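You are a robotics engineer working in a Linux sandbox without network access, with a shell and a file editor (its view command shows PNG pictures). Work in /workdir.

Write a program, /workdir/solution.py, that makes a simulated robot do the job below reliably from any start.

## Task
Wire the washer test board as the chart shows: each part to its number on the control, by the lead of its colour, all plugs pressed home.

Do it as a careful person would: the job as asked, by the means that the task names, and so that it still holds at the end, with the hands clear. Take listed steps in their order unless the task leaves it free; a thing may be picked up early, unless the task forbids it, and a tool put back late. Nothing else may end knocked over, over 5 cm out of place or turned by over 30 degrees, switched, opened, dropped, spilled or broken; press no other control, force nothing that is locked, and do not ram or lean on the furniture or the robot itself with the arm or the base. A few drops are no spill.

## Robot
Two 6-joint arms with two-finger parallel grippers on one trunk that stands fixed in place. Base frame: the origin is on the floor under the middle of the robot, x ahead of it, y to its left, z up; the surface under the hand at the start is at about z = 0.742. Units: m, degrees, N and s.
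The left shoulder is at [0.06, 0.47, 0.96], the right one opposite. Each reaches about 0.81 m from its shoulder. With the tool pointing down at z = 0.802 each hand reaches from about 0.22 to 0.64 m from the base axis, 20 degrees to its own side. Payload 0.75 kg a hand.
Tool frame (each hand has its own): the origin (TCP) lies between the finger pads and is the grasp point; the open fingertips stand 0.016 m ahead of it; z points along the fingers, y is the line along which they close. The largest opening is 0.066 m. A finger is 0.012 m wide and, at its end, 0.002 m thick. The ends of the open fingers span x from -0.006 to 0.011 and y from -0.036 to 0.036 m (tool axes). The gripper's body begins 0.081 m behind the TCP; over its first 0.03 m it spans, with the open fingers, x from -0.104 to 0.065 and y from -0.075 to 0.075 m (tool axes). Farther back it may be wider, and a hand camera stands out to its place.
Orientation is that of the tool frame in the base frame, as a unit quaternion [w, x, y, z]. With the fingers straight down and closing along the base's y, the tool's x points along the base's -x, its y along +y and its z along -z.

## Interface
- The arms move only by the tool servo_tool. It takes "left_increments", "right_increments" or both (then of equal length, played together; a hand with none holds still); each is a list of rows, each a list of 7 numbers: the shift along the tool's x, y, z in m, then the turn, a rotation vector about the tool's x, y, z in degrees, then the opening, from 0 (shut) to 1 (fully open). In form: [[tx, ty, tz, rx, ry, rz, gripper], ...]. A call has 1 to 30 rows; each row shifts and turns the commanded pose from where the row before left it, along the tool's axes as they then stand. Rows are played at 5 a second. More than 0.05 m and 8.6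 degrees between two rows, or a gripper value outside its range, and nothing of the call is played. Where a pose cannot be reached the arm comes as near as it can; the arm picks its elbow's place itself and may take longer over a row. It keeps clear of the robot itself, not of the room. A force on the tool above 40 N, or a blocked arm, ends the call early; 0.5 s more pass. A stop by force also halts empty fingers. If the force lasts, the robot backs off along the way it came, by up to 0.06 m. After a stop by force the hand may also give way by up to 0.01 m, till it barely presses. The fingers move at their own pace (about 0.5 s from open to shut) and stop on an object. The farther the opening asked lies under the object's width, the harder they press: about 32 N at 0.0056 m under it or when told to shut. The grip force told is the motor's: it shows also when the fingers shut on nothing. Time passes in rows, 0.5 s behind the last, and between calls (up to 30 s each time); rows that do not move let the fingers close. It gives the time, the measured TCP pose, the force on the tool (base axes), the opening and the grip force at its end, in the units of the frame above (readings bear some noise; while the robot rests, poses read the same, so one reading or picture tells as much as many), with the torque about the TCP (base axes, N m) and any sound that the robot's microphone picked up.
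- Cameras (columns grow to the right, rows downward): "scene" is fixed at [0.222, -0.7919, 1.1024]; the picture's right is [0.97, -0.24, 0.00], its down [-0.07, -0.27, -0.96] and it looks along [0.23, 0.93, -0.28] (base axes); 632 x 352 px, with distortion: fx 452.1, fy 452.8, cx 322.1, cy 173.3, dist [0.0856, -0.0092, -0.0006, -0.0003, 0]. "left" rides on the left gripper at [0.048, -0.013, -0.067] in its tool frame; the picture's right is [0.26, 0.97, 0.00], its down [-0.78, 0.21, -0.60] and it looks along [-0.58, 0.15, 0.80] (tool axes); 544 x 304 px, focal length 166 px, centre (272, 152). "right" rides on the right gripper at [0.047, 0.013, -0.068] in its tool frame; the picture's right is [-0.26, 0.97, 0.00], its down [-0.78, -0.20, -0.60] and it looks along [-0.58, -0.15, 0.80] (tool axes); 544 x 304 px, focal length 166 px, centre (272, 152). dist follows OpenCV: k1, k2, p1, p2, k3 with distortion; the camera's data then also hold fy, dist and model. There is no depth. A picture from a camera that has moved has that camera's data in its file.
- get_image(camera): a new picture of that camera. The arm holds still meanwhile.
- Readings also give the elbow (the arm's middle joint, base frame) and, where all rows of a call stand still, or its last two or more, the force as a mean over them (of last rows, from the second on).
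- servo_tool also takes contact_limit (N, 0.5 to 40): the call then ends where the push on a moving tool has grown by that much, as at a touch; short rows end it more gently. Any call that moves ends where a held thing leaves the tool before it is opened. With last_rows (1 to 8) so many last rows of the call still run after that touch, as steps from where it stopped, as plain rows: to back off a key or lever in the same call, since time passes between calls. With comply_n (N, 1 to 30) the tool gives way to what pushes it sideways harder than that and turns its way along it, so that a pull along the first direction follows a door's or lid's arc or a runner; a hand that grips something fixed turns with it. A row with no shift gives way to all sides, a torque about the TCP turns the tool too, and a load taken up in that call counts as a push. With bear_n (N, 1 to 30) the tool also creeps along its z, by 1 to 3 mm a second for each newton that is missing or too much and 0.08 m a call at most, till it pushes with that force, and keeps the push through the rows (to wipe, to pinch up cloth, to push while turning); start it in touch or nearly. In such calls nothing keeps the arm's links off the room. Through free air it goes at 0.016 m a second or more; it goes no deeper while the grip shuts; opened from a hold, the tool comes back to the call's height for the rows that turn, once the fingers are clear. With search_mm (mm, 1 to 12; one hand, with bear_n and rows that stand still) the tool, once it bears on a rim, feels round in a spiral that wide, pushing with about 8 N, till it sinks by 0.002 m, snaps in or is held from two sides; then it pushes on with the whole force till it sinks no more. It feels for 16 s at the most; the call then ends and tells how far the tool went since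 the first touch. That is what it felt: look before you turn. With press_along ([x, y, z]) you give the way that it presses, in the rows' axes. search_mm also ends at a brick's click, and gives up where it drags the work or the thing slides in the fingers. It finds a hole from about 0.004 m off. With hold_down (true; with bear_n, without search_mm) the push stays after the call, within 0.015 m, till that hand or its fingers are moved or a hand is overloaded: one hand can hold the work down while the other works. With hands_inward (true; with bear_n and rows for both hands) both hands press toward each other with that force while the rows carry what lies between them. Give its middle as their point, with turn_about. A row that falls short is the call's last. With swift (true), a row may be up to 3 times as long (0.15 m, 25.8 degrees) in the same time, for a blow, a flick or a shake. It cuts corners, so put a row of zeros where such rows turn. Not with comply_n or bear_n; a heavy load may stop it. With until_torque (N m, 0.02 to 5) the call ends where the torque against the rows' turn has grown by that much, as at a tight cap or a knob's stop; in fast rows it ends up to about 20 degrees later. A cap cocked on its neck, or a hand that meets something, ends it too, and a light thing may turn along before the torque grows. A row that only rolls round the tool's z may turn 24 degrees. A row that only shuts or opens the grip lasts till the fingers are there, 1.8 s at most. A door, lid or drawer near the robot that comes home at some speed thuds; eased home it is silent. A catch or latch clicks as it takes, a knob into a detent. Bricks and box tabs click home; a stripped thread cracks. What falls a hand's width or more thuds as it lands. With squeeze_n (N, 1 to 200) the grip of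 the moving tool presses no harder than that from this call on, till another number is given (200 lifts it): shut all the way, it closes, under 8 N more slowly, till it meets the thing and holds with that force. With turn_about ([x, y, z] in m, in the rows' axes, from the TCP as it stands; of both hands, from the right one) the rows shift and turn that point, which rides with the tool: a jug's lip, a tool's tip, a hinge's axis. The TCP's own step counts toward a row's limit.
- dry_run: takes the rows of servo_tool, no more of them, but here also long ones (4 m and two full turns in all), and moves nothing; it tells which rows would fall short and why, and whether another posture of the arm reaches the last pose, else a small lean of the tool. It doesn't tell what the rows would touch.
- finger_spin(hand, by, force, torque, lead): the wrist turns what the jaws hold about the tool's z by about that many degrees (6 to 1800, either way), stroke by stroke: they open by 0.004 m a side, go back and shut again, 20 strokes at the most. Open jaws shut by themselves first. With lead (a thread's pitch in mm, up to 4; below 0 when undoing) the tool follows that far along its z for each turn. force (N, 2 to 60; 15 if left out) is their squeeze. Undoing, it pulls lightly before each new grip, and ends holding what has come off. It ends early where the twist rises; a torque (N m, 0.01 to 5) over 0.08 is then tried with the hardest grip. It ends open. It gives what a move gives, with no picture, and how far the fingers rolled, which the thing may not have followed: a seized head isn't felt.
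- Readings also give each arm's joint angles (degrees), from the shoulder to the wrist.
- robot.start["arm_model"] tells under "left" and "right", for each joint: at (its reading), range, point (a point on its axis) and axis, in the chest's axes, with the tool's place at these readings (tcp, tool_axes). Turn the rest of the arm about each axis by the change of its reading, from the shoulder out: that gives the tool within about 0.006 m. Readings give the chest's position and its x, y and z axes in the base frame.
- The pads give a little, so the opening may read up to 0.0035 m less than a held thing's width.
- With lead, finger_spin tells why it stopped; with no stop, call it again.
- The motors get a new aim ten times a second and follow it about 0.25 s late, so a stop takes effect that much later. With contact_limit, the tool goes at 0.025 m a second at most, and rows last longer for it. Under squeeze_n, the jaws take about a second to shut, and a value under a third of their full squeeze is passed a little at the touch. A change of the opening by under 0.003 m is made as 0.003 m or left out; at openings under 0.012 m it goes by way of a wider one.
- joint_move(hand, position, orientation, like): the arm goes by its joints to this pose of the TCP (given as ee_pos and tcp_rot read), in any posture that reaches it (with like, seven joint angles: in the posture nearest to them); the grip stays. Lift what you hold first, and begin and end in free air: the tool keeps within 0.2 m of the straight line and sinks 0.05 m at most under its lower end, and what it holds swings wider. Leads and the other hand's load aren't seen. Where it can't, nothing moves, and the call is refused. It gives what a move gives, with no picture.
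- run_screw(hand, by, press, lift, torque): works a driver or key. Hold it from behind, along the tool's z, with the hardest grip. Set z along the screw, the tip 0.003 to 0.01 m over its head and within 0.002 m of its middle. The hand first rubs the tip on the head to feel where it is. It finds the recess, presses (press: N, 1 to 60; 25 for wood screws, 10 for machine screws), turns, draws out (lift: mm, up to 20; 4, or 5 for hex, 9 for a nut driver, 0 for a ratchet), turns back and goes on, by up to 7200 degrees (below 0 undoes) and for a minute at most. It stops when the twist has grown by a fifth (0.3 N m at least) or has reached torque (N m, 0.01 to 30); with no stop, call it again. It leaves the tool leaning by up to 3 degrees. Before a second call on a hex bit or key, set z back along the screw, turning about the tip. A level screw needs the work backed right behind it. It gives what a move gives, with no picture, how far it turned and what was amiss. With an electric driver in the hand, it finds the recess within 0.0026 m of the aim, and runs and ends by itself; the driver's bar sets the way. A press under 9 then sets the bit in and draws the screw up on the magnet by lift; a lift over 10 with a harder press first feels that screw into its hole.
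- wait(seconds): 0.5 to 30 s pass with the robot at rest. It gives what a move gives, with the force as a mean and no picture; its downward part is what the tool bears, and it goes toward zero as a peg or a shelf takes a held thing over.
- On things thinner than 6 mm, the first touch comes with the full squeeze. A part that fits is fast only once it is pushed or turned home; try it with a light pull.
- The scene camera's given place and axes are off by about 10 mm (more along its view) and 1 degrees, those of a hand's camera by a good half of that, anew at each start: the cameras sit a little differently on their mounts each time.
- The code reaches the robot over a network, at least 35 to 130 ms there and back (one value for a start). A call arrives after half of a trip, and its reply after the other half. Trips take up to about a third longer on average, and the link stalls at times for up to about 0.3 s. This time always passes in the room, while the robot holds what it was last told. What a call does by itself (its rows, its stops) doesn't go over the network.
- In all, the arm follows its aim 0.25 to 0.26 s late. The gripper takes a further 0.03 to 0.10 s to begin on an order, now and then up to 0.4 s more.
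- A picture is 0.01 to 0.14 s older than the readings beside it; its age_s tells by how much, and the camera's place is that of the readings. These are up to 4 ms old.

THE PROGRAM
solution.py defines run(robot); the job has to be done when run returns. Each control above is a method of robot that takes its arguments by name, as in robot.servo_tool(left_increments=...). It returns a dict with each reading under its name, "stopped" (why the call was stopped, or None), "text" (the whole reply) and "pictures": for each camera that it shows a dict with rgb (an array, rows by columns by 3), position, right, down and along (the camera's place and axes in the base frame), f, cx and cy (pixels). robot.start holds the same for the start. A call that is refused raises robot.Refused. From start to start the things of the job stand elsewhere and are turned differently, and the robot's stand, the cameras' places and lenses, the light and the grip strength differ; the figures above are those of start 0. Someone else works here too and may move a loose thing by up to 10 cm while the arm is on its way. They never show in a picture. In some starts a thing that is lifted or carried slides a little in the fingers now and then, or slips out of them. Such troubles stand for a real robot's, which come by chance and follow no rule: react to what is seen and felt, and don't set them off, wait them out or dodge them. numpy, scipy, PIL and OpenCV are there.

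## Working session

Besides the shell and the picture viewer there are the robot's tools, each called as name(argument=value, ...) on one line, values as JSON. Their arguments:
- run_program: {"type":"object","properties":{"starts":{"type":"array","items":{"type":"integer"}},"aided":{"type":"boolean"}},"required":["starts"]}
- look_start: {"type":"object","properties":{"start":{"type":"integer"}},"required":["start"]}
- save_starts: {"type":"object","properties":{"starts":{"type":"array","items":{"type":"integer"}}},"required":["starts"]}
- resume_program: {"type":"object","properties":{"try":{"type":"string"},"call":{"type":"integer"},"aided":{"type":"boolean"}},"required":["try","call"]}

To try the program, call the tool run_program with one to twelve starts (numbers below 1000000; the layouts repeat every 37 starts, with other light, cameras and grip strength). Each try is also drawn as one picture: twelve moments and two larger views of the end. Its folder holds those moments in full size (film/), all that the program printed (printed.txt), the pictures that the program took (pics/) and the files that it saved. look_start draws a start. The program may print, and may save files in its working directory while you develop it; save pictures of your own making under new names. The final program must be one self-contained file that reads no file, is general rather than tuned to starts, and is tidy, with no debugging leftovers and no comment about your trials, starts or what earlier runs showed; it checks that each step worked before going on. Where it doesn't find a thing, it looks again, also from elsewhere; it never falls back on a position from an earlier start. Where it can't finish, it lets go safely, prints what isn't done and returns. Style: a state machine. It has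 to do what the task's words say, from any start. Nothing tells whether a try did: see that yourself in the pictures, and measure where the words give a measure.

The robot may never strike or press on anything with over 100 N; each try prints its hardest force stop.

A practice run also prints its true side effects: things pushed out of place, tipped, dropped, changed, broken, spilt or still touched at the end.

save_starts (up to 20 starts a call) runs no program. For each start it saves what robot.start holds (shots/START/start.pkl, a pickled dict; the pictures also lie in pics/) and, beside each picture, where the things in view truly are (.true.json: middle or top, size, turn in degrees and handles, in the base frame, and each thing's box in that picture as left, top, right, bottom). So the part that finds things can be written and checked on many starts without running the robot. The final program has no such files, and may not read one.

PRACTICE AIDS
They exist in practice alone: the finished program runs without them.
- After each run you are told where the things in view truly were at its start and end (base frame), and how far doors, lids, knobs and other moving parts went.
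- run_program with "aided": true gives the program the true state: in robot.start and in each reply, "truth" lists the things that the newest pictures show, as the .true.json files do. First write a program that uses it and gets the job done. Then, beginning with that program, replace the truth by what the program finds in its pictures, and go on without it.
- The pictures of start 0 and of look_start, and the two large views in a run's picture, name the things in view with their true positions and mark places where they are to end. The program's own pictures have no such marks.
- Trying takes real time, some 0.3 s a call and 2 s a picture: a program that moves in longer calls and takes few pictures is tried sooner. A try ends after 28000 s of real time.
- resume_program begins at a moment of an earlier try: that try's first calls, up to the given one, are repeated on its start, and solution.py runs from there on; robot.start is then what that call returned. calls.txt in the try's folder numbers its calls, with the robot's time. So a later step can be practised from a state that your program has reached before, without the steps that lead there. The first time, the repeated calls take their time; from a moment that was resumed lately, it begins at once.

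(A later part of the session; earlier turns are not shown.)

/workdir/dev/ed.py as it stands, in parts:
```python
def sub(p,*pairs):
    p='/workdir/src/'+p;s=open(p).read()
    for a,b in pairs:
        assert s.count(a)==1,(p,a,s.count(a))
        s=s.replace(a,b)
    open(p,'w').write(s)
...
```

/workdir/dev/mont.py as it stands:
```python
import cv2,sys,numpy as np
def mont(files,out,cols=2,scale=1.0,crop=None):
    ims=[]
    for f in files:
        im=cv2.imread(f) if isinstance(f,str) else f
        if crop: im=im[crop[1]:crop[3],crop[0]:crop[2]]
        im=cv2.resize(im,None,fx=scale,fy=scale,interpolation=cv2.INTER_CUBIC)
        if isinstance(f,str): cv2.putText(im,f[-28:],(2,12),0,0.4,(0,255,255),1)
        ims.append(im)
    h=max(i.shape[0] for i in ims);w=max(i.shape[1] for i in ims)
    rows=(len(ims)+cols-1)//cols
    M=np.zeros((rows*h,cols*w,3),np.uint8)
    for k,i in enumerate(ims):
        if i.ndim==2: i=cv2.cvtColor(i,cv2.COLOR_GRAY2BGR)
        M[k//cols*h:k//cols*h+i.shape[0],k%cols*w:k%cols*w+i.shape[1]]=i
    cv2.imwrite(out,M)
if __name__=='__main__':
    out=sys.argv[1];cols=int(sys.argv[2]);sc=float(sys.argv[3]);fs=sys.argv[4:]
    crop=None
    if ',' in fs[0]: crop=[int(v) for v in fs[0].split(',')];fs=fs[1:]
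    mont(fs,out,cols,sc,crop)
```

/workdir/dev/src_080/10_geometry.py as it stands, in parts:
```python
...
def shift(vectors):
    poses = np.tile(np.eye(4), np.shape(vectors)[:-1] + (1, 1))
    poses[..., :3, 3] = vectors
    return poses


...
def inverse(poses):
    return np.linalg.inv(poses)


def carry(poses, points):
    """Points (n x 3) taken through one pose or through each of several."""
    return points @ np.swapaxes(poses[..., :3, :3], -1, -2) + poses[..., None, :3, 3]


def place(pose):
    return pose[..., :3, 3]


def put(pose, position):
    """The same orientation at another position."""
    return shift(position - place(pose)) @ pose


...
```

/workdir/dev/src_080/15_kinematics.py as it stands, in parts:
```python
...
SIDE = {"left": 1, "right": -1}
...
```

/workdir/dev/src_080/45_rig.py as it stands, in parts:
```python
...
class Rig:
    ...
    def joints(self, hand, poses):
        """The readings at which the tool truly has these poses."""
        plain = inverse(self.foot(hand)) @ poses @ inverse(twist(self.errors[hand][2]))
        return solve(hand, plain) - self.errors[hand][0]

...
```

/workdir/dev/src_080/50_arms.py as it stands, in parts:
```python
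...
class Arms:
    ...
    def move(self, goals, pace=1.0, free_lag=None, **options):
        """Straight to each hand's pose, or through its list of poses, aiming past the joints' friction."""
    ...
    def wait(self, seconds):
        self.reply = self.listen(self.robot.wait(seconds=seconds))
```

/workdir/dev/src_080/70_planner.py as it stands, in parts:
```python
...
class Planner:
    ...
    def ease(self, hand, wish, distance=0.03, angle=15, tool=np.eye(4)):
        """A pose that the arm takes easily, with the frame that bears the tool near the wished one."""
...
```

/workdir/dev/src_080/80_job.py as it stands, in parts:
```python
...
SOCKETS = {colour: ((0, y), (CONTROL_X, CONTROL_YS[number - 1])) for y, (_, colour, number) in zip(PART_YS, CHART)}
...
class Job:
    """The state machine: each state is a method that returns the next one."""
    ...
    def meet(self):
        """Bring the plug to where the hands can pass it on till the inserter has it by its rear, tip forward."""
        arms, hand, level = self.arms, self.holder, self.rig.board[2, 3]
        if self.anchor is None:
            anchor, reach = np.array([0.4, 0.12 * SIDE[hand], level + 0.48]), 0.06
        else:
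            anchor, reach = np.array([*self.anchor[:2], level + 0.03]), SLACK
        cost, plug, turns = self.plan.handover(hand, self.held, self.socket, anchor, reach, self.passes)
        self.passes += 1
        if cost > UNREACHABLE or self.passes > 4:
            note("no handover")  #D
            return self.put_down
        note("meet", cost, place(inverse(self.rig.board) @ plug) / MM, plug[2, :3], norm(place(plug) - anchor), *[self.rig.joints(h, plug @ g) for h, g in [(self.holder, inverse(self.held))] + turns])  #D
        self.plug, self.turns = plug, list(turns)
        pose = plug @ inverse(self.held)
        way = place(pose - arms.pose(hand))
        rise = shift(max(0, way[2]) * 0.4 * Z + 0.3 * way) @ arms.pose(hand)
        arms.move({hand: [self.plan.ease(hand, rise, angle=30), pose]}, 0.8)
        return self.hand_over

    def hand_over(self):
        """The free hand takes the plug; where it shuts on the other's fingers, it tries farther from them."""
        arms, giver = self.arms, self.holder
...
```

View /workdir/view/s1027d.png

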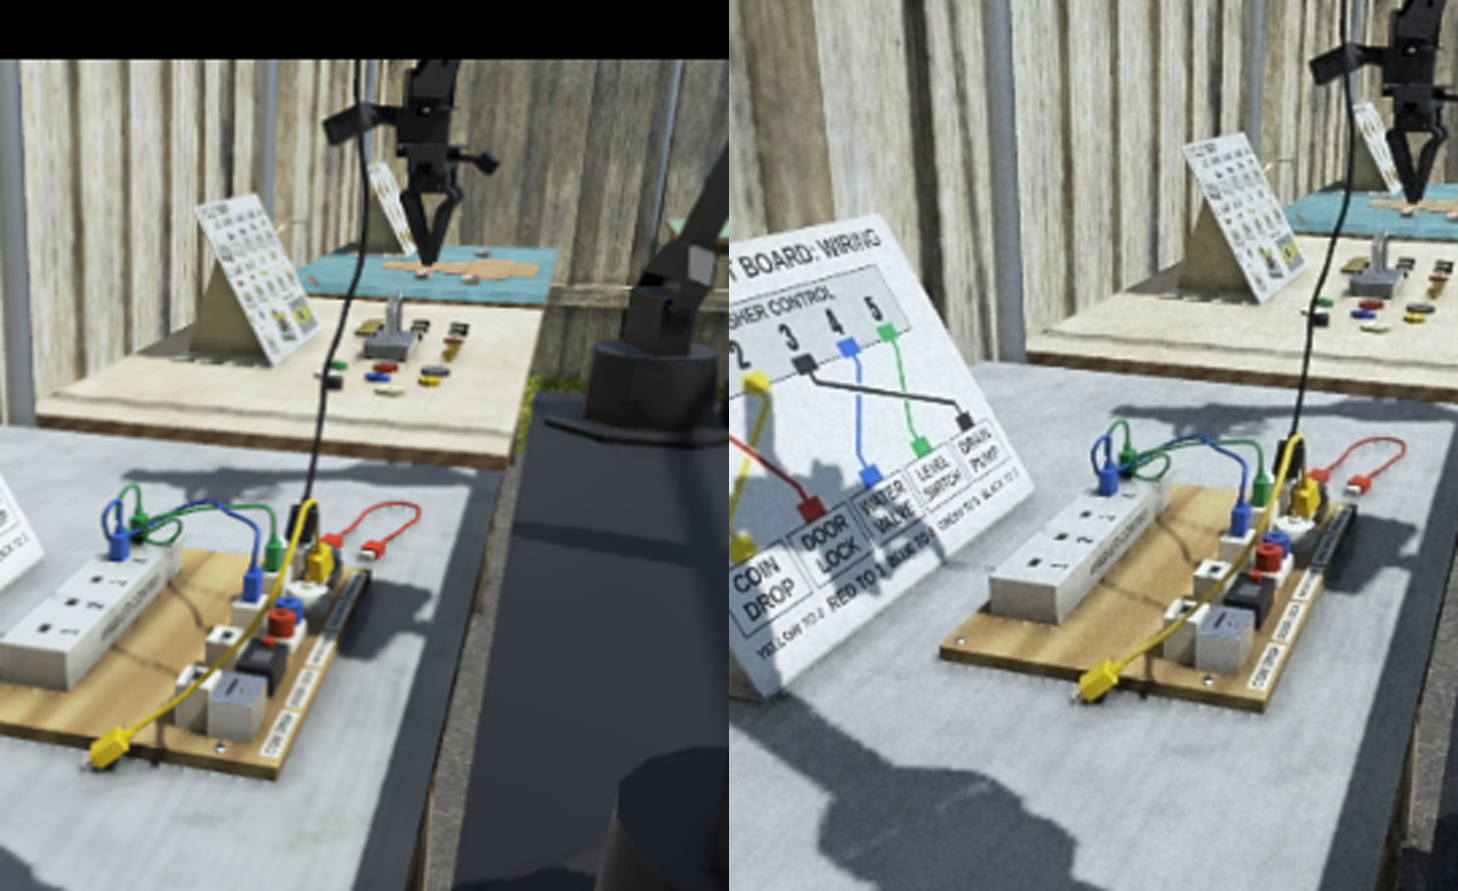

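```bash
cd /workdir && cat src/45_rig.py src/15_kinematics.py dev/build.py; grep -n "^def " src/10_geometry.py | tr '\n' ' '; cat runs/080_start1027/pics/352_left.json
```

```text
# ---------------------------------------------------------------- calibration

class Rig:
    """The arms' true geometry and the board's place, as all pictures of the board so far tell them."""

    # For each arm: offsets of the joints' readings, of its foot and of its tool.
    SPREAD = np.array([[1.5, 0.7, 0.7, 3, 2, 2.5], [3 * MM] * 3 + [DEG] * 3, [MM] * 3 + [0.5 * DEG] * 3])

    def __init__(self):
        self.forget()

    def forget(self):
        self.errors = {hand: np.zeros((3, 6)) for hand in HANDS}
        self.sightings = {hand: [] for hand in HANDS}
        self.mount = {}
        self.board = None

    def foot(self, hand):
        return shift(SHOULDER[hand]) @ twist(self.errors[hand][1]) @ shift(-SHOULDER[hand])

    def tool(self, hand, joints):
        """The tool's true pose at these readings."""
        return self.foot(hand) @ forward(hand, joints + self.errors[hand][0]) @ twist(self.errors[hand][2])

    def joints(self, hand, poses):
        """The readings at which the tool truly has these poses."""
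        plain = inverse(self.foot(hand)) @ poses @ inverse(twist(self.errors[hand][2]))
        return solve(hand, plain) - self.errors[hand][0]

    def learn(self, view, rough=None, doubt=1.0):
        """Calibrate by a view if it shows the board well; tells whether it did."""
        seen, fit = fit_board(view, inverse(view.pose) @ self.board if rough is None else rough, doubt)
        if fit.share < 0.5 or fit.met < 40:
            return False
        covariance = 4 * inverse(fit.information + np.eye(6)) + np.diag([0.4 * MM] * 3 + [0.1 * DEG] * 3) ** 2
        self.sightings[view.hand].append((view.joints, seen, np.linalg.cholesky(inverse(covariance)).T))
        if self.board is None:
            self.board = view.pose @ seen
        self.adjust()
        return True

    def adjust(self):
        data = {hand: [np.array(part) for part in zip(*rows)] for hand, rows in self.sightings.items() if rows}

        def misses(values):
            self.board = shift(values[:3] * MM) @ turn(Z, values[3])
            self.errors = dict(zip(HANDS, values[4:].reshape(2, 3, 6) * self.SPREAD))
            parts = [values[4:]]
            for hand, (joints, seen, whitening) in data.items():
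                gaps = untwist(inverse(self.board) @ self.tool(hand, joints) @ self.mount[hand] @ seen)
                parts.append((whitening @ gaps[..., None]).ravel())
            return np.concatenate(parts)

        errors = np.array([self.errors[hand] for hand in HANDS]) / self.SPREAD
        start = np.r_[place(self.board) / MM, heading(self.board[:, 0]), errors.ravel()]
        misses(least_squares(misses, start, loss="soft_l1", f_scale=2, ftol=1e-4, max_nfev=30).x)


# ---------------------------------------------------------------- arm kinematics

SIDE = {"left": 1, "right": -1}
SHOULDER = {"left": np.array([0.06, 0.47, 0.96]), "right": np.array([0.06, -0.47, 0.96])}
UPPER_ARM, FOREARM, HAND_LENGTH, ELBOW_CRANK = 0.30585, 0.3, 0.19973, 11.227
JOINT_LIMITS = np.array([[-60, -70, 16, -165, 12, -167], [120, 67.5, 160, 165, 120, 167]])
UNREACHABLE = 100


def tool_pose(position, yaw=0.0, tilt=0.0):
    """Fingers down, then raised by tilt toward the heading yaw, the camera below them."""
    return shift(position) @ turn(Z, yaw) @ turn(Y, 180 - tilt)


def links(hand, joints):
    """The frames of the six joints and of the tool, for rows of joint angles."""
    angles, sign = np.moveaxis(np.asarray(joints, float), -1, 0), -SIDE[hand]
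    base = shift(SHOULDER[hand]) @ turn(Z, sign * angles[0])
    shoulder = base @ turn(Y, angles[1] + ELBOW_CRANK)
    elbow = shoulder @ shift(UPPER_ARM * Z) @ turn(Y, angles[2] - ELBOW_CRANK)
    forearm = elbow @ shift(FOREARM * Z) @ turn(Z, sign * angles[3])
    wrist = forearm @ turn(Y, angles[4])
    flange = wrist @ turn(Z, sign * angles[5])
    return base, shoulder, elbow, forearm, wrist, flange, flange @ shift(HAND_LENGTH * Z)


def forward(hand, joints):
    return links(hand, joints)[-1]


def jacobian(hand, joints):
    """How the TCP shifts for a degree of each joint."""
    places = place(forward(hand, joints[..., None, :] + np.vstack([np.zeros(6), np.eye(6) * 0.01])))
    return np.swapaxes(places[..., 1:, :] - places[..., :1, :], -1, -2) / 0.01


def solve(hand, poses):
    """The joint angles for these tool poses; the elbow of a pose out of reach lies beyond its limit."""
    wrist = place(poses) - poses[..., :3, 2] * HAND_LENGTH - SHOULDER[hand]
    span, sign = np.clip(norm(wrist), 0.05, UPPER_ARM + FOREARM - 1e-6), -SIDE[hand]
    bend = np.arccos((span ** 2 - UPPER_ARM ** 2 - FOREARM ** 2) / (2 * UPPER_ARM * FOREARM)) / DEG
    lift = np.arccos((span ** 2 + UPPER_ARM ** 2 - FOREARM ** 2) / (2 * span * UPPER_ARM))
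    lean = (np.arccos(unit(wrist)[..., 2]) - lift) / DEG
    rest = turn(Y, -lean - bend) @ turn(Z, -heading(wrist)) @ poses
    return np.stack([sign * heading(wrist), lean - ELBOW_CRANK, bend + ELBOW_CRANK - (norm(wrist) - span) / MM,
                     sign * heading(rest[..., :2, 2]), np.arccos(np.clip(rest[..., 2, 2], -1, 1)) / DEG,
                     sign * heading(rest[..., 2, :2] * [-1, 1])], -1)


def strain(joints):
    """A cost that grows toward the joints' limits and is prohibitive beyond them."""
    margins = np.minimum(joints - JOINT_LIMITS[0], JOINT_LIMITS[1] - joints) / [8, 4, 12, 12, 10, 8]
    return np.where(margins > 0, 4 * np.exp(-np.abs(margins)), UNREACHABLE - 10 * margins).sum(-1)


def straight(hand, start, end):
    """Joint waypoints that keep the TCP on a straight line while the wrist turns evenly."""
    route = np.linspace(start, end, 17)
    line = np.linspace(*place(forward(hand, route[[0, -1]])), 17)
    inner = route[1:-1]
    for _ in range(8):
        misses = line[1:-1] - place(forward(hand, inner))
        steps = np.linalg.pinv(jacobian(hand, inner)[..., :3], 0.05) @ misses[..., None]
        inner[:, :3] = np.clip(inner[:, :3] + np.clip(steps[..., 0], -12, 12), *JOINT_LIMITS[:, :3])
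    return route[1:]
"""build solution.py from src/*.py; --debug (log), --main file, --set 'code', --resume run_dir index (state at or before log index)"""
import sys,glob,pickle
a=sys.argv[1:]
src=''.join(open(f).read() for f in sorted(glob.glob('/workdir/src/*.py')))
if '--main' in a: src+='\n\n'+open(a[a.index('--main')+1]).read()
if '--set' in a: src+='\n\n'+a[a.index('--set')+1]+'\n'
if '--resume' in a:
    i=a.index('--resume');R=[]
    for run,idx in zip(a[i+1::2],a[i+2::2]):
        L,N=pickle.load(open(run+'/log.pkl','rb'))
        st=[n for n in N if n[0]=='state' and n[2]<=int(idx)][-1];o=[o for _,_,o in L[:st[2]+1] if 'left_ee_pos' in o][-1]
        R.append((list(o['left_ee_pos'])+list(o['right_ee_pos']),st[1],st[3]));print('resume state',run,st[1],'log index',st[2])
    src+='\nRESUME=%r\n'%(R,)
if '--debug' in a: src+='\n\n'+open('/workdir/dev/debug.py').read()
else: src=''.join(l for l in src.splitlines(True) if not l.rstrip().endswith('#D'))
open('/workdir/solution.py','w').write(src)
compile(src,'solution.py','exec')
print(len(src.splitlines()),'lines')
17:def twist(values): 27:def untwist(poses): 33:def shift(vectors): 39:def turn(axis, degrees): 48:def inverse(poses): 52:def carry(poses, points): 57:def place(pose): 61:def put(pose, position): 66:def norm(vectors): 70:def unit(vectors): 74:def heading(vectors): 78:def wrap(degrees, period=360): 82:def apart(first, second): 88:def lattice(*axes): 92:def ramp(values, low, high): {"position": [0.3271, 0.1911, 1.2775], "right": [-0.1413, 0.3006, -0.9432], "down": [0.9154, 0.4026, -0.0089], "along": [0.3771, -0.8646, -0.3319], "f": 166.3, "cx": 272.0, "cy": 152.0, "age_s": 0.023}
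```

```bash
cd /workdir && cat > dev/probe_lift.py <<'E'
def run(robot):
    job=Job(robot);arms=job.arms;job.rig.board=shift([0.369,0.012,0.777]);arms.opening['left']=0
    def tell(tag):
        o=robot.get_image(camera="scene")
        print(tag,[(t['name'][0],*np.round(np.array(t['centre'])*1000).astype(int).tolist()) for t in o.get('truth',[]) if t['name'] in('yellow plug','black plug')],arms.joints('left').round())
    cam=np.eye(4);cam[:3]=np.array([[-0.1413,0.3006,-0.9432],[0.9154,0.4026,-0.0089],[0.3771,-0.8646,-0.3319],[0.3271,0.1911,1.2775]]).T
    m=np.eye(4);m[:3]=np.array([[0.26,0.97,0],[-0.78,0.21,-0.6],[-0.58,0.15,0.8],[0.048,-0.013,-0.067]]).T
    pose=cam@np.linalg.inv(m);pose[:3,:3]=Rotation.from_matrix(pose[:3,:3]).as_matrix()
    now=arms.pose('left')
    for leg in LEGS:
        arms.move({'left':[job.plan.ease('left',put(now if p[2]<1.15 else pose,np.array(p)),0.01,40) for p in leg]},0.8);tell('leg')
    arms.move({'left':pose},0.8);tell('meet')
    arms.wait(4);tell('wait')
E
python3 dev/build.py --main dev/probe_lift.py --set 'LEGS=[[(0.40,0.33,1.1)],[(0.42,0.33,1.24)],[(0.42,0.33,1.36)]]'
```

```text
1741 lines
```

resume_program(try="080_start1027", call=309, aided=true)

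```text
start 1027: the program ran to its end; ended at 554 s after 10 calls; force stops 0; side effects: black lead a is still touched; picture: runs/082_start1027/film.png
truly, at the start (base frame, m): yellow lead middle [0.46, 0.395, 0.736]; yellow plug middle [0.478, 0.292, 0.738], turned -156.0 degrees; yellow plug middle [0.523, 0.308, 0.738], turned -156.0 degrees; red lead middle [0.315, -0.35, 0.735]; red plug middle [0.31, -0.244, 0.738], turned -11.0 degrees; red plug middle [0.357, -0.253, 0.738], turned -11.0 degrees; blue lead middle [0.323, 0.364, 0.735]; blue plug middle [0.3, 0.26, 0.738], turned -179.0 degrees; blue plug middle [0.348, 0.261, 0.738], turned -179.0 degrees; green lead middle [0.469, -0.38, 0.735]; green plug middle [0.409, -0.293, 0.738], turned 22.0 degrees; green plug middle [0.453, -0.276, 0.738], turned 22.0 degrees; black lead middle [0.402, 0.37, 0.736]; black plug middle [0.388, 0.265, 0.738], turned -175.0 degrees; black plug middle [0.435, 0.27, 0.738], turned -172.0 degrees; wiring chart middle [0.715, 0.076, 0.865], turned -91.0 degrees
truly, at the end (base frame, m): yellow lead middle [0.432, 0.371, 0.735]; yellow plug middle [0.478, 0.28, 0.738], turned -135.0 degrees; yellow plug middle [0.521, 0.307, 0.738], turned -136.0 degrees; red lead middle [0.314, -0.349, 0.735]; red plug middle [0.31, -0.244, 0.738], turned -11.0 degrees; red plug middle [0.354, -0.251, 0.738], turned -9.0 degrees; blue lead middle [0.452, -0.048, 0.817]; blue plug middle [0.503, -0.04, 0.79], turned -91.0 degrees; blue plug middle [0.369, 0.013, 0.79], turned -90.0 degrees; green lead middle [0.463, -0.078, 0.81]; green plug middle [0.503, -0.092, 0.79], turned -91.0 degrees; green plug middle [0.369, -0.06, 0.79], turned 90.0 degrees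; black lead middle [0.264, 0.084, 1.084]; black plug middle [0.334, 0.102, 1.235], turned -118.0 degrees; black plug middle [0.272, 0.088, 0.898], turned 23.0 degrees
leg [('y', 478, 280, 738), ('y', 521, 307, 738), ('b', 400, 346, 1091), ('b', 410, 428, 754)] [ 31.  -6.  91. -16.  86. -58.]
leg [('y', 478, 280, 738), ('y', 521, 307, 738), ('b', 404, 314, 1234), ('b', 358, 308, 898)] [-10.  -1.  85.  77.  98.  -1.]
leg [('y', 478, 280, 738), ('y', 521, 307, 738), ('b', 404, 306, 1354), ('b', 358, 255, 1016)] [-10.  -3.  72.  88.  91.  10.]
meet [('y', 478, 280, 738), ('y', 521, 307, 738), ('b', 334, 102, 1235), ('b', 245, 39, 905)] [26.  5. 76. 73. 83.  9.]
wait [('y', 478, 280, 738), ('y', 521, 307, 738), ('b', 334, 102, 1235), ('b', 272, 88, 898)] [26.  5. 76. 73. 82.  9.]
```

```bash
cd /workdir && cat > dev/hang.py <<'E'
"""where the hanging end is during the first hand-over of a lead"""
exec(open('/workdir/dev/load.py').read())
from multiprocessing import Pool
def one(r):
    try: L,N=pickle.load(open(r+'/log.pkl','rb'))
    except Exception: return []
    S=[n for n in N if n[0]=='state'];out=[]
    for s,nx in zip(S,S[1:]):
        if s[1]!='hand_over': continue
        d=pickle.loads(s[3]);B=d['rig']['board'];j=d['job']
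        if j['seated']&set(SOCKETS[j['colour']]): continue
        P=j['plug'];hang=None
        for n,k,o in L[s[2]:nx[2]+1]:
            for t in o.get('truth') or []:
                if t['name']==j['colour']+' plug' and t['centre'][2]<P[2,3]-0.2: hang=np.array(t['centre'])
        out.append((j['anchor'] is None,B[0,3],*place(P),*P[:3,2],*(hang if hang is not None else [np.nan]*3)))
    return out
R=sorted(sum([glob.glob('runs/'+g) for g in sys.argv[1:]],[]))
with Pool(4) as p: A=np.array(sum(p.map(one,R),[]),float)
A=A[A[:,0]>0];print(len(A))
pc=lambda v:np.nanpercentile(v,[0,5,25,50,75,95,100]).round(3)
print('board x',pc(A[:,1]));print('plug x',pc(A[:,2]),'y',pc(abs(A[:,3])),'z',pc(A[:,4]));print('axis x',pc(A[:,5]),'axis z',pc(A[:,7]))
ok=~np.isnan(A[:,8]);print(ok.sum(),'hang x',pc(A[:,8]),'rel board',pc(A[:,8]-A[:,1]))
if ok.sum()>3:
    D=(A[ok,8:10]-A[ok,2:4]);ax=A[ok,5:7];k=(D*ax).sum()/(ax*ax).sum();print('k',k,'res',(D-k*ax).std(0))
print('pred',pc(A[:,2]-0.06*A[:,5]),pc(A[:,2]-0.06*A[:,5]-A[:,1]))
E
python3 dev/hang.py '076*' '079*'; grep -n "BOARD_XS\|TABLE_Z" src/40_board.py | head -3
python3 - <<'E'
import json,numpy as np
# table edge from a picture
p=json.load(open('/workdir/runs/080_start1027/pics/337_left.json'))
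for u,v in ((57,2),(48,100)):
    d=np.array(p['along'])+(u-272)/p['f']*np.array(p['right'])+(v-152)/p['f']*np.array(p['down']);o=np.array(p['position']);print(o+d*(0.732-o[2])/d[2])
u,v=272,88
d=np.array(p['along'])+(u-272)/p['f']*np.array(p['right'])+(v-152)/p['f']*np.array(p['down']);print('plug (0.388,0.265):',o+d*(0.738-o[2])/d[2])
E
```

```text
147
board x [0.307 0.329 0.367 0.429 0.443 0.474 0.524]
plug x [0.344 0.351 0.362 0.394 0.407 0.418 0.423] y [0.06  0.064 0.072 0.082 0.088 0.096 0.101] z [1.208 1.211 1.223 1.233 1.244 1.28  1.29 ]
axis x [-0.558 -0.502 -0.456 -0.414  0.98   0.989  0.993] axis z [0.117 0.138 0.182 0.306 0.36  0.724 0.906]
147 hang x [0.267 0.276 0.295 0.424 0.45  0.466 0.474] rel board [-0.238 -0.176 -0.097 -0.008  0.04   0.114  0.137]
k -0.07128963164470774 res [0.01  0.009]
pred [0.286 0.293 0.305 0.415 0.434 0.446 0.453] [-0.223 -0.162 -0.089 -0.018  0.023  0.099  0.124]
9:BOARD_XS, BOARD_YS, BOARD_Z, TABLE_Z = (-67.5, 169.1), (-187.7, 187.7), -33.5, -45.5
18:    outline.box(BOARD_XS, BOARD_YS, (TABLE_Z, BOARD_Z), 5, 0.5)
34:              (lattice(xs, (-199, 199), [TABLE_Z]), 0, -1), (lattice([-79], ys, [TABLE_Z]), 0, -1),
[0.2041449  0.25868743 0.732     ]
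[0.20487274 0.18143332 0.732     ]
plug (0.388,0.265): [0.37990503 0.26330376 0.738     ]
```

```bash
cd /workdir && cat > dev/drops.py <<'E'
"""where dropped leads land"""
exec(open('/workdir/dev/load.py').read())
from multiprocessing import Pool
def one(r):
    try: T=open(r+'/trace.txt').read().splitlines()
    except Exception: return []
    M=[int(l.split()[0]) for l in T if 'MISHAP' in l and ('slipped' in l or 'not to be seen' in l)]
    if not M: return []
    L,N=pickle.load(open(r+'/log.pkl','rb'));S=[n for n in N if n[0]=='state'];out=[]
    for i in M:
        s=[s for s in S if s[2]<=i and s[1] not in('recover','choose','find')][-1];d=pickle.loads(s[3]);j=d['job'];B=d['rig']['board'];h=j['holder']
        if not h: continue
        lost=[k for k in range(max(0,i-8),i+1) if L[k][2].get(h+'_finger_gap',1)<0.008]
        st=[x[1] for x in S if lost and x[2]<lost[0]][-1:] 
        P=[]
        for n,k,o in L[i+3:i+25]:
            q=[t['centre'] for t in o.get('truth') or [] if t['name']==j['colour']+' plug']
            if len(q)>=len(P): P=q
        out.append(f"{r[5:]} @{i} {j['colour']} {st} {'rooted' if j['seated']&set(SOCKETS[j['colour']]) else 'FREE'} bx{B[0,3]:.2f} "+' '.join(str((carry(inverse(B),np.array([p]))[0]*1000).round().astype(int)) for p in P))
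    return out
R=sorted(sum([glob.glob('runs/'+g) for g in sys.argv[1:]],[]))
with Pool(4) as p: print('\n'.join(sum(p.map(one,R),[])))
E
python3 dev/drops.py '05*' '06*' '07*'
```

```text
065_start268 @273 black ['lift'] FREE bx0.40 [-106  107  107] [-28 112 449]
066_start274 @578 yellow ['lift'] FREE bx0.49 [249 223 -39] [270 215 -39]
```

```bash
cd /workdir && grep -h "^In " runs/0[5-8]*/printed.txt | cut -c1-110 | sed 's/[0-9.]\+/N/g' | sort | uniq -c | sort -rn | head -30; grep "^In " runs/080*/printed.txt | cut -c1-200
```

```text
     25 In hand_over: the other hand got no hold of the plug
     19 In recover: a pose was out of reach
      9 In hand_over: the plug has turned between the fingers
      5 In meet: stopped in row N (right hand): the arm was blocked; the commanded pose is now the measured one
      5 In lift: stopped in row N (right hand): the held thing left the tool; the commanded pose is now the measured o
      5 In check: the fingers do not get round the plug
      4 In rake: stopped in row N (right hand): the force on the tool passed its limit at N N (the readings are from 
      4 In pick: stopped in row N (right hand): the force on the tool passed its limit at N N (the readings are from 
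      4 In meet: stopped in row N (left hand): the held thing left the tool; the commanded pose is now the measured on
      4 In lift: stopped in row N (left hand): the held thing left the tool; the commanded pose is now the measured on
      3 In pick: a pose was out of reach
      3 In finish: stopped in row N (left hand): the force on the tool passed its limit at N N (the readings are from
      3 In carry: stopped in row N (right hand): the arm was blocked; the commanded pose is now the measured one
      2 In recover: stopped in row N (left hand): the force on the tool passed its limit at N N (the readings are fro
      2 In meet: stopped in row N (right hand): the held thing left the tool; the commanded pose is now the measured o
      2 In lift: the plug has slipped out
      2 In insert: stopped in row N (right hand): the force on the tool passed its limit at N N (the readings are fro
      1 In recover: stopped in row N (right hand): the force on the tool passed its limit at N N (the readings are fr
      1 In rake: stopped in row N (right hand): the force on the tool passed its limit at N N (the readings are from
      1 In pick: stopped in row N (left hand): the force on the tool passed its limit at N N (the readings are from a
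      1 In meet: stopped in row N (right hand): the held thing left the tool; the commanded pose is now the measured 
      1 In inspect: stopped in row N (left hand): the force on the tool passed its limit at N N (the readings are fro
      1 In inspect: stopped in row N (left hand): the arm was blocked; the commanded pose is now the measured one
      1 In hand_over: stopped in row N (right hand): the force on the tool passed its limit at N N (the readings are
      1 In hand_over: stopped in row N (right hand): the arm was blocked (hand on the other arm); the commanded pose i
      1 In hand_over: stopped in row N (left hand): the force on the tool passed its limit at N N (the readings are 
      1 In hand_over: a pose was out of reach
      1 In finish: a pose was out of reach
      1 In check: stopped in row N (left hand): the held thing left the tool; the commanded pose is now the measured o
      1 In check: a pose was out of reach
runs/080_start1000/printed.txt:In hand_over: the plug has turned between the fingers
runs/080_start1006/printed.txt:In lift: stopped in row 4 (right hand): the held thing left the tool; the commanded pose is now the measured one
runs/080_start1006/printed.txt:In hand_over: the plug has turned between the fingers
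runs/080_start1009/printed.txt:In meet: stopped in row 8 (left hand): the held thing left the tool; the commanded pose is now the measured one
runs/080_start1024/printed.txt:In lift: stopped in row 4 (right hand): the held thing left the tool; the commanded pose is now the measured one
runs/080_start1027/printed.txt:In hand_over: the plug has turned between the fingers
```

```bash
cd /workdir && sed -i 's/p\[2\]<1.15/p[2]<1.2/; s/0.01,40)/0.02,30)/' dev/probe_lift.py && python3 dev/build.py --main dev/probe_lift.py --set 'LEGS=[[(0.39,0.26,1.19)]]'
```

```text
1741 lines
```

resume_program(try="080_start1027", call=309, aided=true)

```text
start 1027: the program ran to its end; ended at 550 s after 6 calls; force stops 0; side effects: black lead a is still touched; picture: runs/083_start1027/film.png
truly, at the start (base frame, m): yellow lead middle [0.46, 0.395, 0.736]; yellow plug middle [0.478, 0.292, 0.738], turned -156.0 degrees; yellow plug middle [0.523, 0.308, 0.738], turned -156.0 degrees; red lead middle [0.315, -0.35, 0.735]; red plug middle [0.31, -0.244, 0.738], turned -11.0 degrees; red plug middle [0.357, -0.253, 0.738], turned -11.0 degrees; blue lead middle [0.323, 0.364, 0.735]; blue plug middle [0.3, 0.26, 0.738], turned -179.0 degrees; blue plug middle [0.348, 0.261, 0.738], turned -179.0 degrees; green lead middle [0.469, -0.38, 0.735]; green plug middle [0.409, -0.293, 0.738], turned 22.0 degrees; green plug middle [0.453, -0.276, 0.738], turned 22.0 degrees; black lead middle [0.402, 0.37, 0.736]; black plug middle [0.388, 0.265, 0.738], turned -175.0 degrees; black plug middle [0.435, 0.27, 0.738], turned -172.0 degrees; wiring chart middle [0.715, 0.076, 0.865], turned -91.0 degrees
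truly, at the end (base frame, m): yellow lead middle [0.413, 0.316, 0.735]; yellow plug middle [0.495, 0.252, 0.738], turned -111.0 degrees; yellow plug middle [0.521, 0.304, 0.738], turned -110.0 degrees; red lead middle [0.314, -0.349, 0.735]; red plug middle [0.31, -0.244, 0.738], turned -11.0 degrees; red plug middle [0.354, -0.251, 0.738], turned -9.0 degrees; blue lead middle [0.452, -0.048, 0.817]; blue plug middle [0.503, -0.04, 0.79], turned -91.0 degrees; blue plug middle [0.369, 0.013, 0.79], turned -90.0 degrees; green lead middle [0.463, -0.078, 0.81]; green plug middle [0.503, -0.092, 0.79], turned -91.0 degrees; green plug middle [0.369, -0.06, 0.79], turned 90.0 degrees; black lead middle [0.268, 0.093, 1.092]; black plug middle [0.337, 0.109, 1.243], turned -121.0 degrees; black plug middle [0.277, 0.1, 0.906], turned 22.0 degrees
leg [('y', 495, 252, 738), ('y', 521, 304, 738), ('b', 396, 279, 1183), ('b', 450, 298, 842)] [ 43.  -2.  71. -22.  95. -48.]
meet [('y', 495, 252, 738), ('y', 521, 304, 738), ('b', 337, 109, 1242), ('b', 284, 113, 907)] [24.  4. 75. 74. 83.  8.]
wait [('y', 495, 252, 738), ('y', 521, 304, 738), ('b', 337, 109, 1243), ('b', 277, 100, 906)] [24.  4. 75. 74. 83.  8.]
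```

```bash
cd /workdir && python3 dev/build.py --main dev/probe_lift.py --set 'LEGS=[[(0.39,0.38,1.19)]]'
```

```text
1741 lines
```

resume_program(try="080_start1027", call=309, aided=true)

```text
start 1027: the program ran to its end; ended at 550 s after 6 calls; force stops 0; side effects: black lead a is still touched; picture: runs/084_start1027/film.png
truly, at the start (base frame, m): yellow lead middle [0.46, 0.395, 0.736]; yellow plug middle [0.478, 0.292, 0.738], turned -156.0 degrees; yellow plug middle [0.523, 0.308, 0.738], turned -156.0 degrees; red lead middle [0.315, -0.35, 0.735]; red plug middle [0.31, -0.244, 0.738], turned -11.0 degrees; red plug middle [0.357, -0.253, 0.738], turned -11.0 degrees; blue lead middle [0.323, 0.364, 0.735]; blue plug middle [0.3, 0.26, 0.738], turned -179.0 degrees; blue plug middle [0.348, 0.261, 0.738], turned -179.0 degrees; green lead middle [0.469, -0.38, 0.735]; green plug middle [0.409, -0.293, 0.738], turned 22.0 degrees; green plug middle [0.453, -0.276, 0.738], turned 22.0 degrees; black lead middle [0.402, 0.37, 0.736]; black plug middle [0.388, 0.265, 0.738], turned -175.0 degrees; black plug middle [0.435, 0.27, 0.738], turned -172.0 degrees; wiring chart middle [0.715, 0.076, 0.865], turned -91.0 degrees
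truly, at the end (base frame, m): yellow lead middle [0.429, 0.368, 0.735]; yellow plug middle [0.476, 0.28, 0.738], turned -133.0 degrees; yellow plug middle [0.521, 0.306, 0.738], turned -131.0 degrees; red lead middle [0.314, -0.349, 0.735]; red plug middle [0.31, -0.244, 0.738], turned -11.0 degrees; red plug middle [0.354, -0.251, 0.738], turned -9.0 degrees; blue lead middle [0.452, -0.048, 0.817]; blue plug middle [0.503, -0.04, 0.79], turned -91.0 degrees; blue plug middle [0.369, 0.013, 0.79], turned -90.0 degrees; green lead middle [0.463, -0.078, 0.81]; green plug middle [0.503, -0.092, 0.79], turned -91.0 degrees; green plug middle [0.369, -0.06, 0.79], turned 90.0 degrees; black lead middle [0.269, 0.088, 1.095]; black plug middle [0.338, 0.109, 1.246], turned -123.0 degrees; black plug middle [0.277, 0.091, 0.91], turned 26.0 degrees
leg [('y', 476, 280, 738), ('y', 521, 306, 738), ('b', 389, 398, 1185), ('b', 443, 358, 863)] [ 26. -11.  79. -18.  97. -70.]
meet [('y', 476, 280, 738), ('y', 521, 306, 738), ('b', 338, 109, 1246), ('b', 274, 22, 921)] [24.  4. 75. 74. 83.  8.]
wait [('y', 476, 280, 738), ('y', 521, 306, 738), ('b', 338, 109, 1246), ('b', 277, 91, 910)] [24.  4. 75. 74. 83.  8.]
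```

```bash
cd /workdir && python3 - <<'E'
exec(open('dev/ed.py').read())
sub('80_job.py',("""        way = place(pose - arms.pose(hand))
        rise = shift(max(0, way[2]) * 0.4 * Z + 0.3 * way) @ arms.pose(hand)
        arms.move({hand: [self.plan.ease(hand, rise, angle=30), pose]}, 0.8)
""","""        way = place(pose - arms.pose(hand))
        rise = max(0, way[2]) * 0.4 * Z + 0.3 * way
        if self.anchor is None:
            # A free lead goes up over its own place, so that it drags no other along.
            rise = way[2] * np.array([0, 0.12 * SIDE[hand], 0.9])
        arms.move({hand: [self.plan.ease(hand, shift(rise) @ arms.pose(hand), angle=30), pose]}, 0.8)
"""))
E
python3 dev/build.py --debug; cat dev/st.sh; sed -n 1,40p dev/final.py
```

```text
1802 lines
python3 /workdir/dev/stats.py "$@" | sed -E 's/\|[0-9]+[a-z]{3}[PC]:s{1,3}pp[WN]m[WN]{0,2}hS?\.{1,4}!\.!<[-0-9.]+> //g; s/(<[-0-9.]+>){10} I10/I10/' | cut -c1-420
"""final.py runs: last true place of each plug relative to its nearest socket (needs aided run)"""
exec(open('/workdir/dev/load.py').read())
for d in sorted(sum((glob.glob('/workdir/runs/'+g) for g in sys.argv[1:]),[])):
    L,N=pickle.load(open(d+'/log.pkl','rb'));B=inverse(pickle.loads([n for n in N if n[0]=='state'][-1][3])['rig']['board'])
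    last={};z0=min(t['centre'][2] for t in L[0][2]['truth'] if 'plug' in t['name'])
    for n,k,o in L:
        for t in o.get('truth') or []:
            if 'plug' in t['name']:
                p=(B@np.r_[t['centre'],1])[:3]/MM
                for s in SOCKETS[t['name'].split()[0]]:
                    if norm(p[:2]-s)<8 and p[2]<20: last[t['name'][:3]+'PC'[s[0]>0]]=(round((t['centre'][2]-z0)/MM),t.get('tilt'));tt=t
    print(d[14:],*[f'{k}{v[0]}/{v[1]:.0f}' for k,v in last.items()])
print(tt)
```

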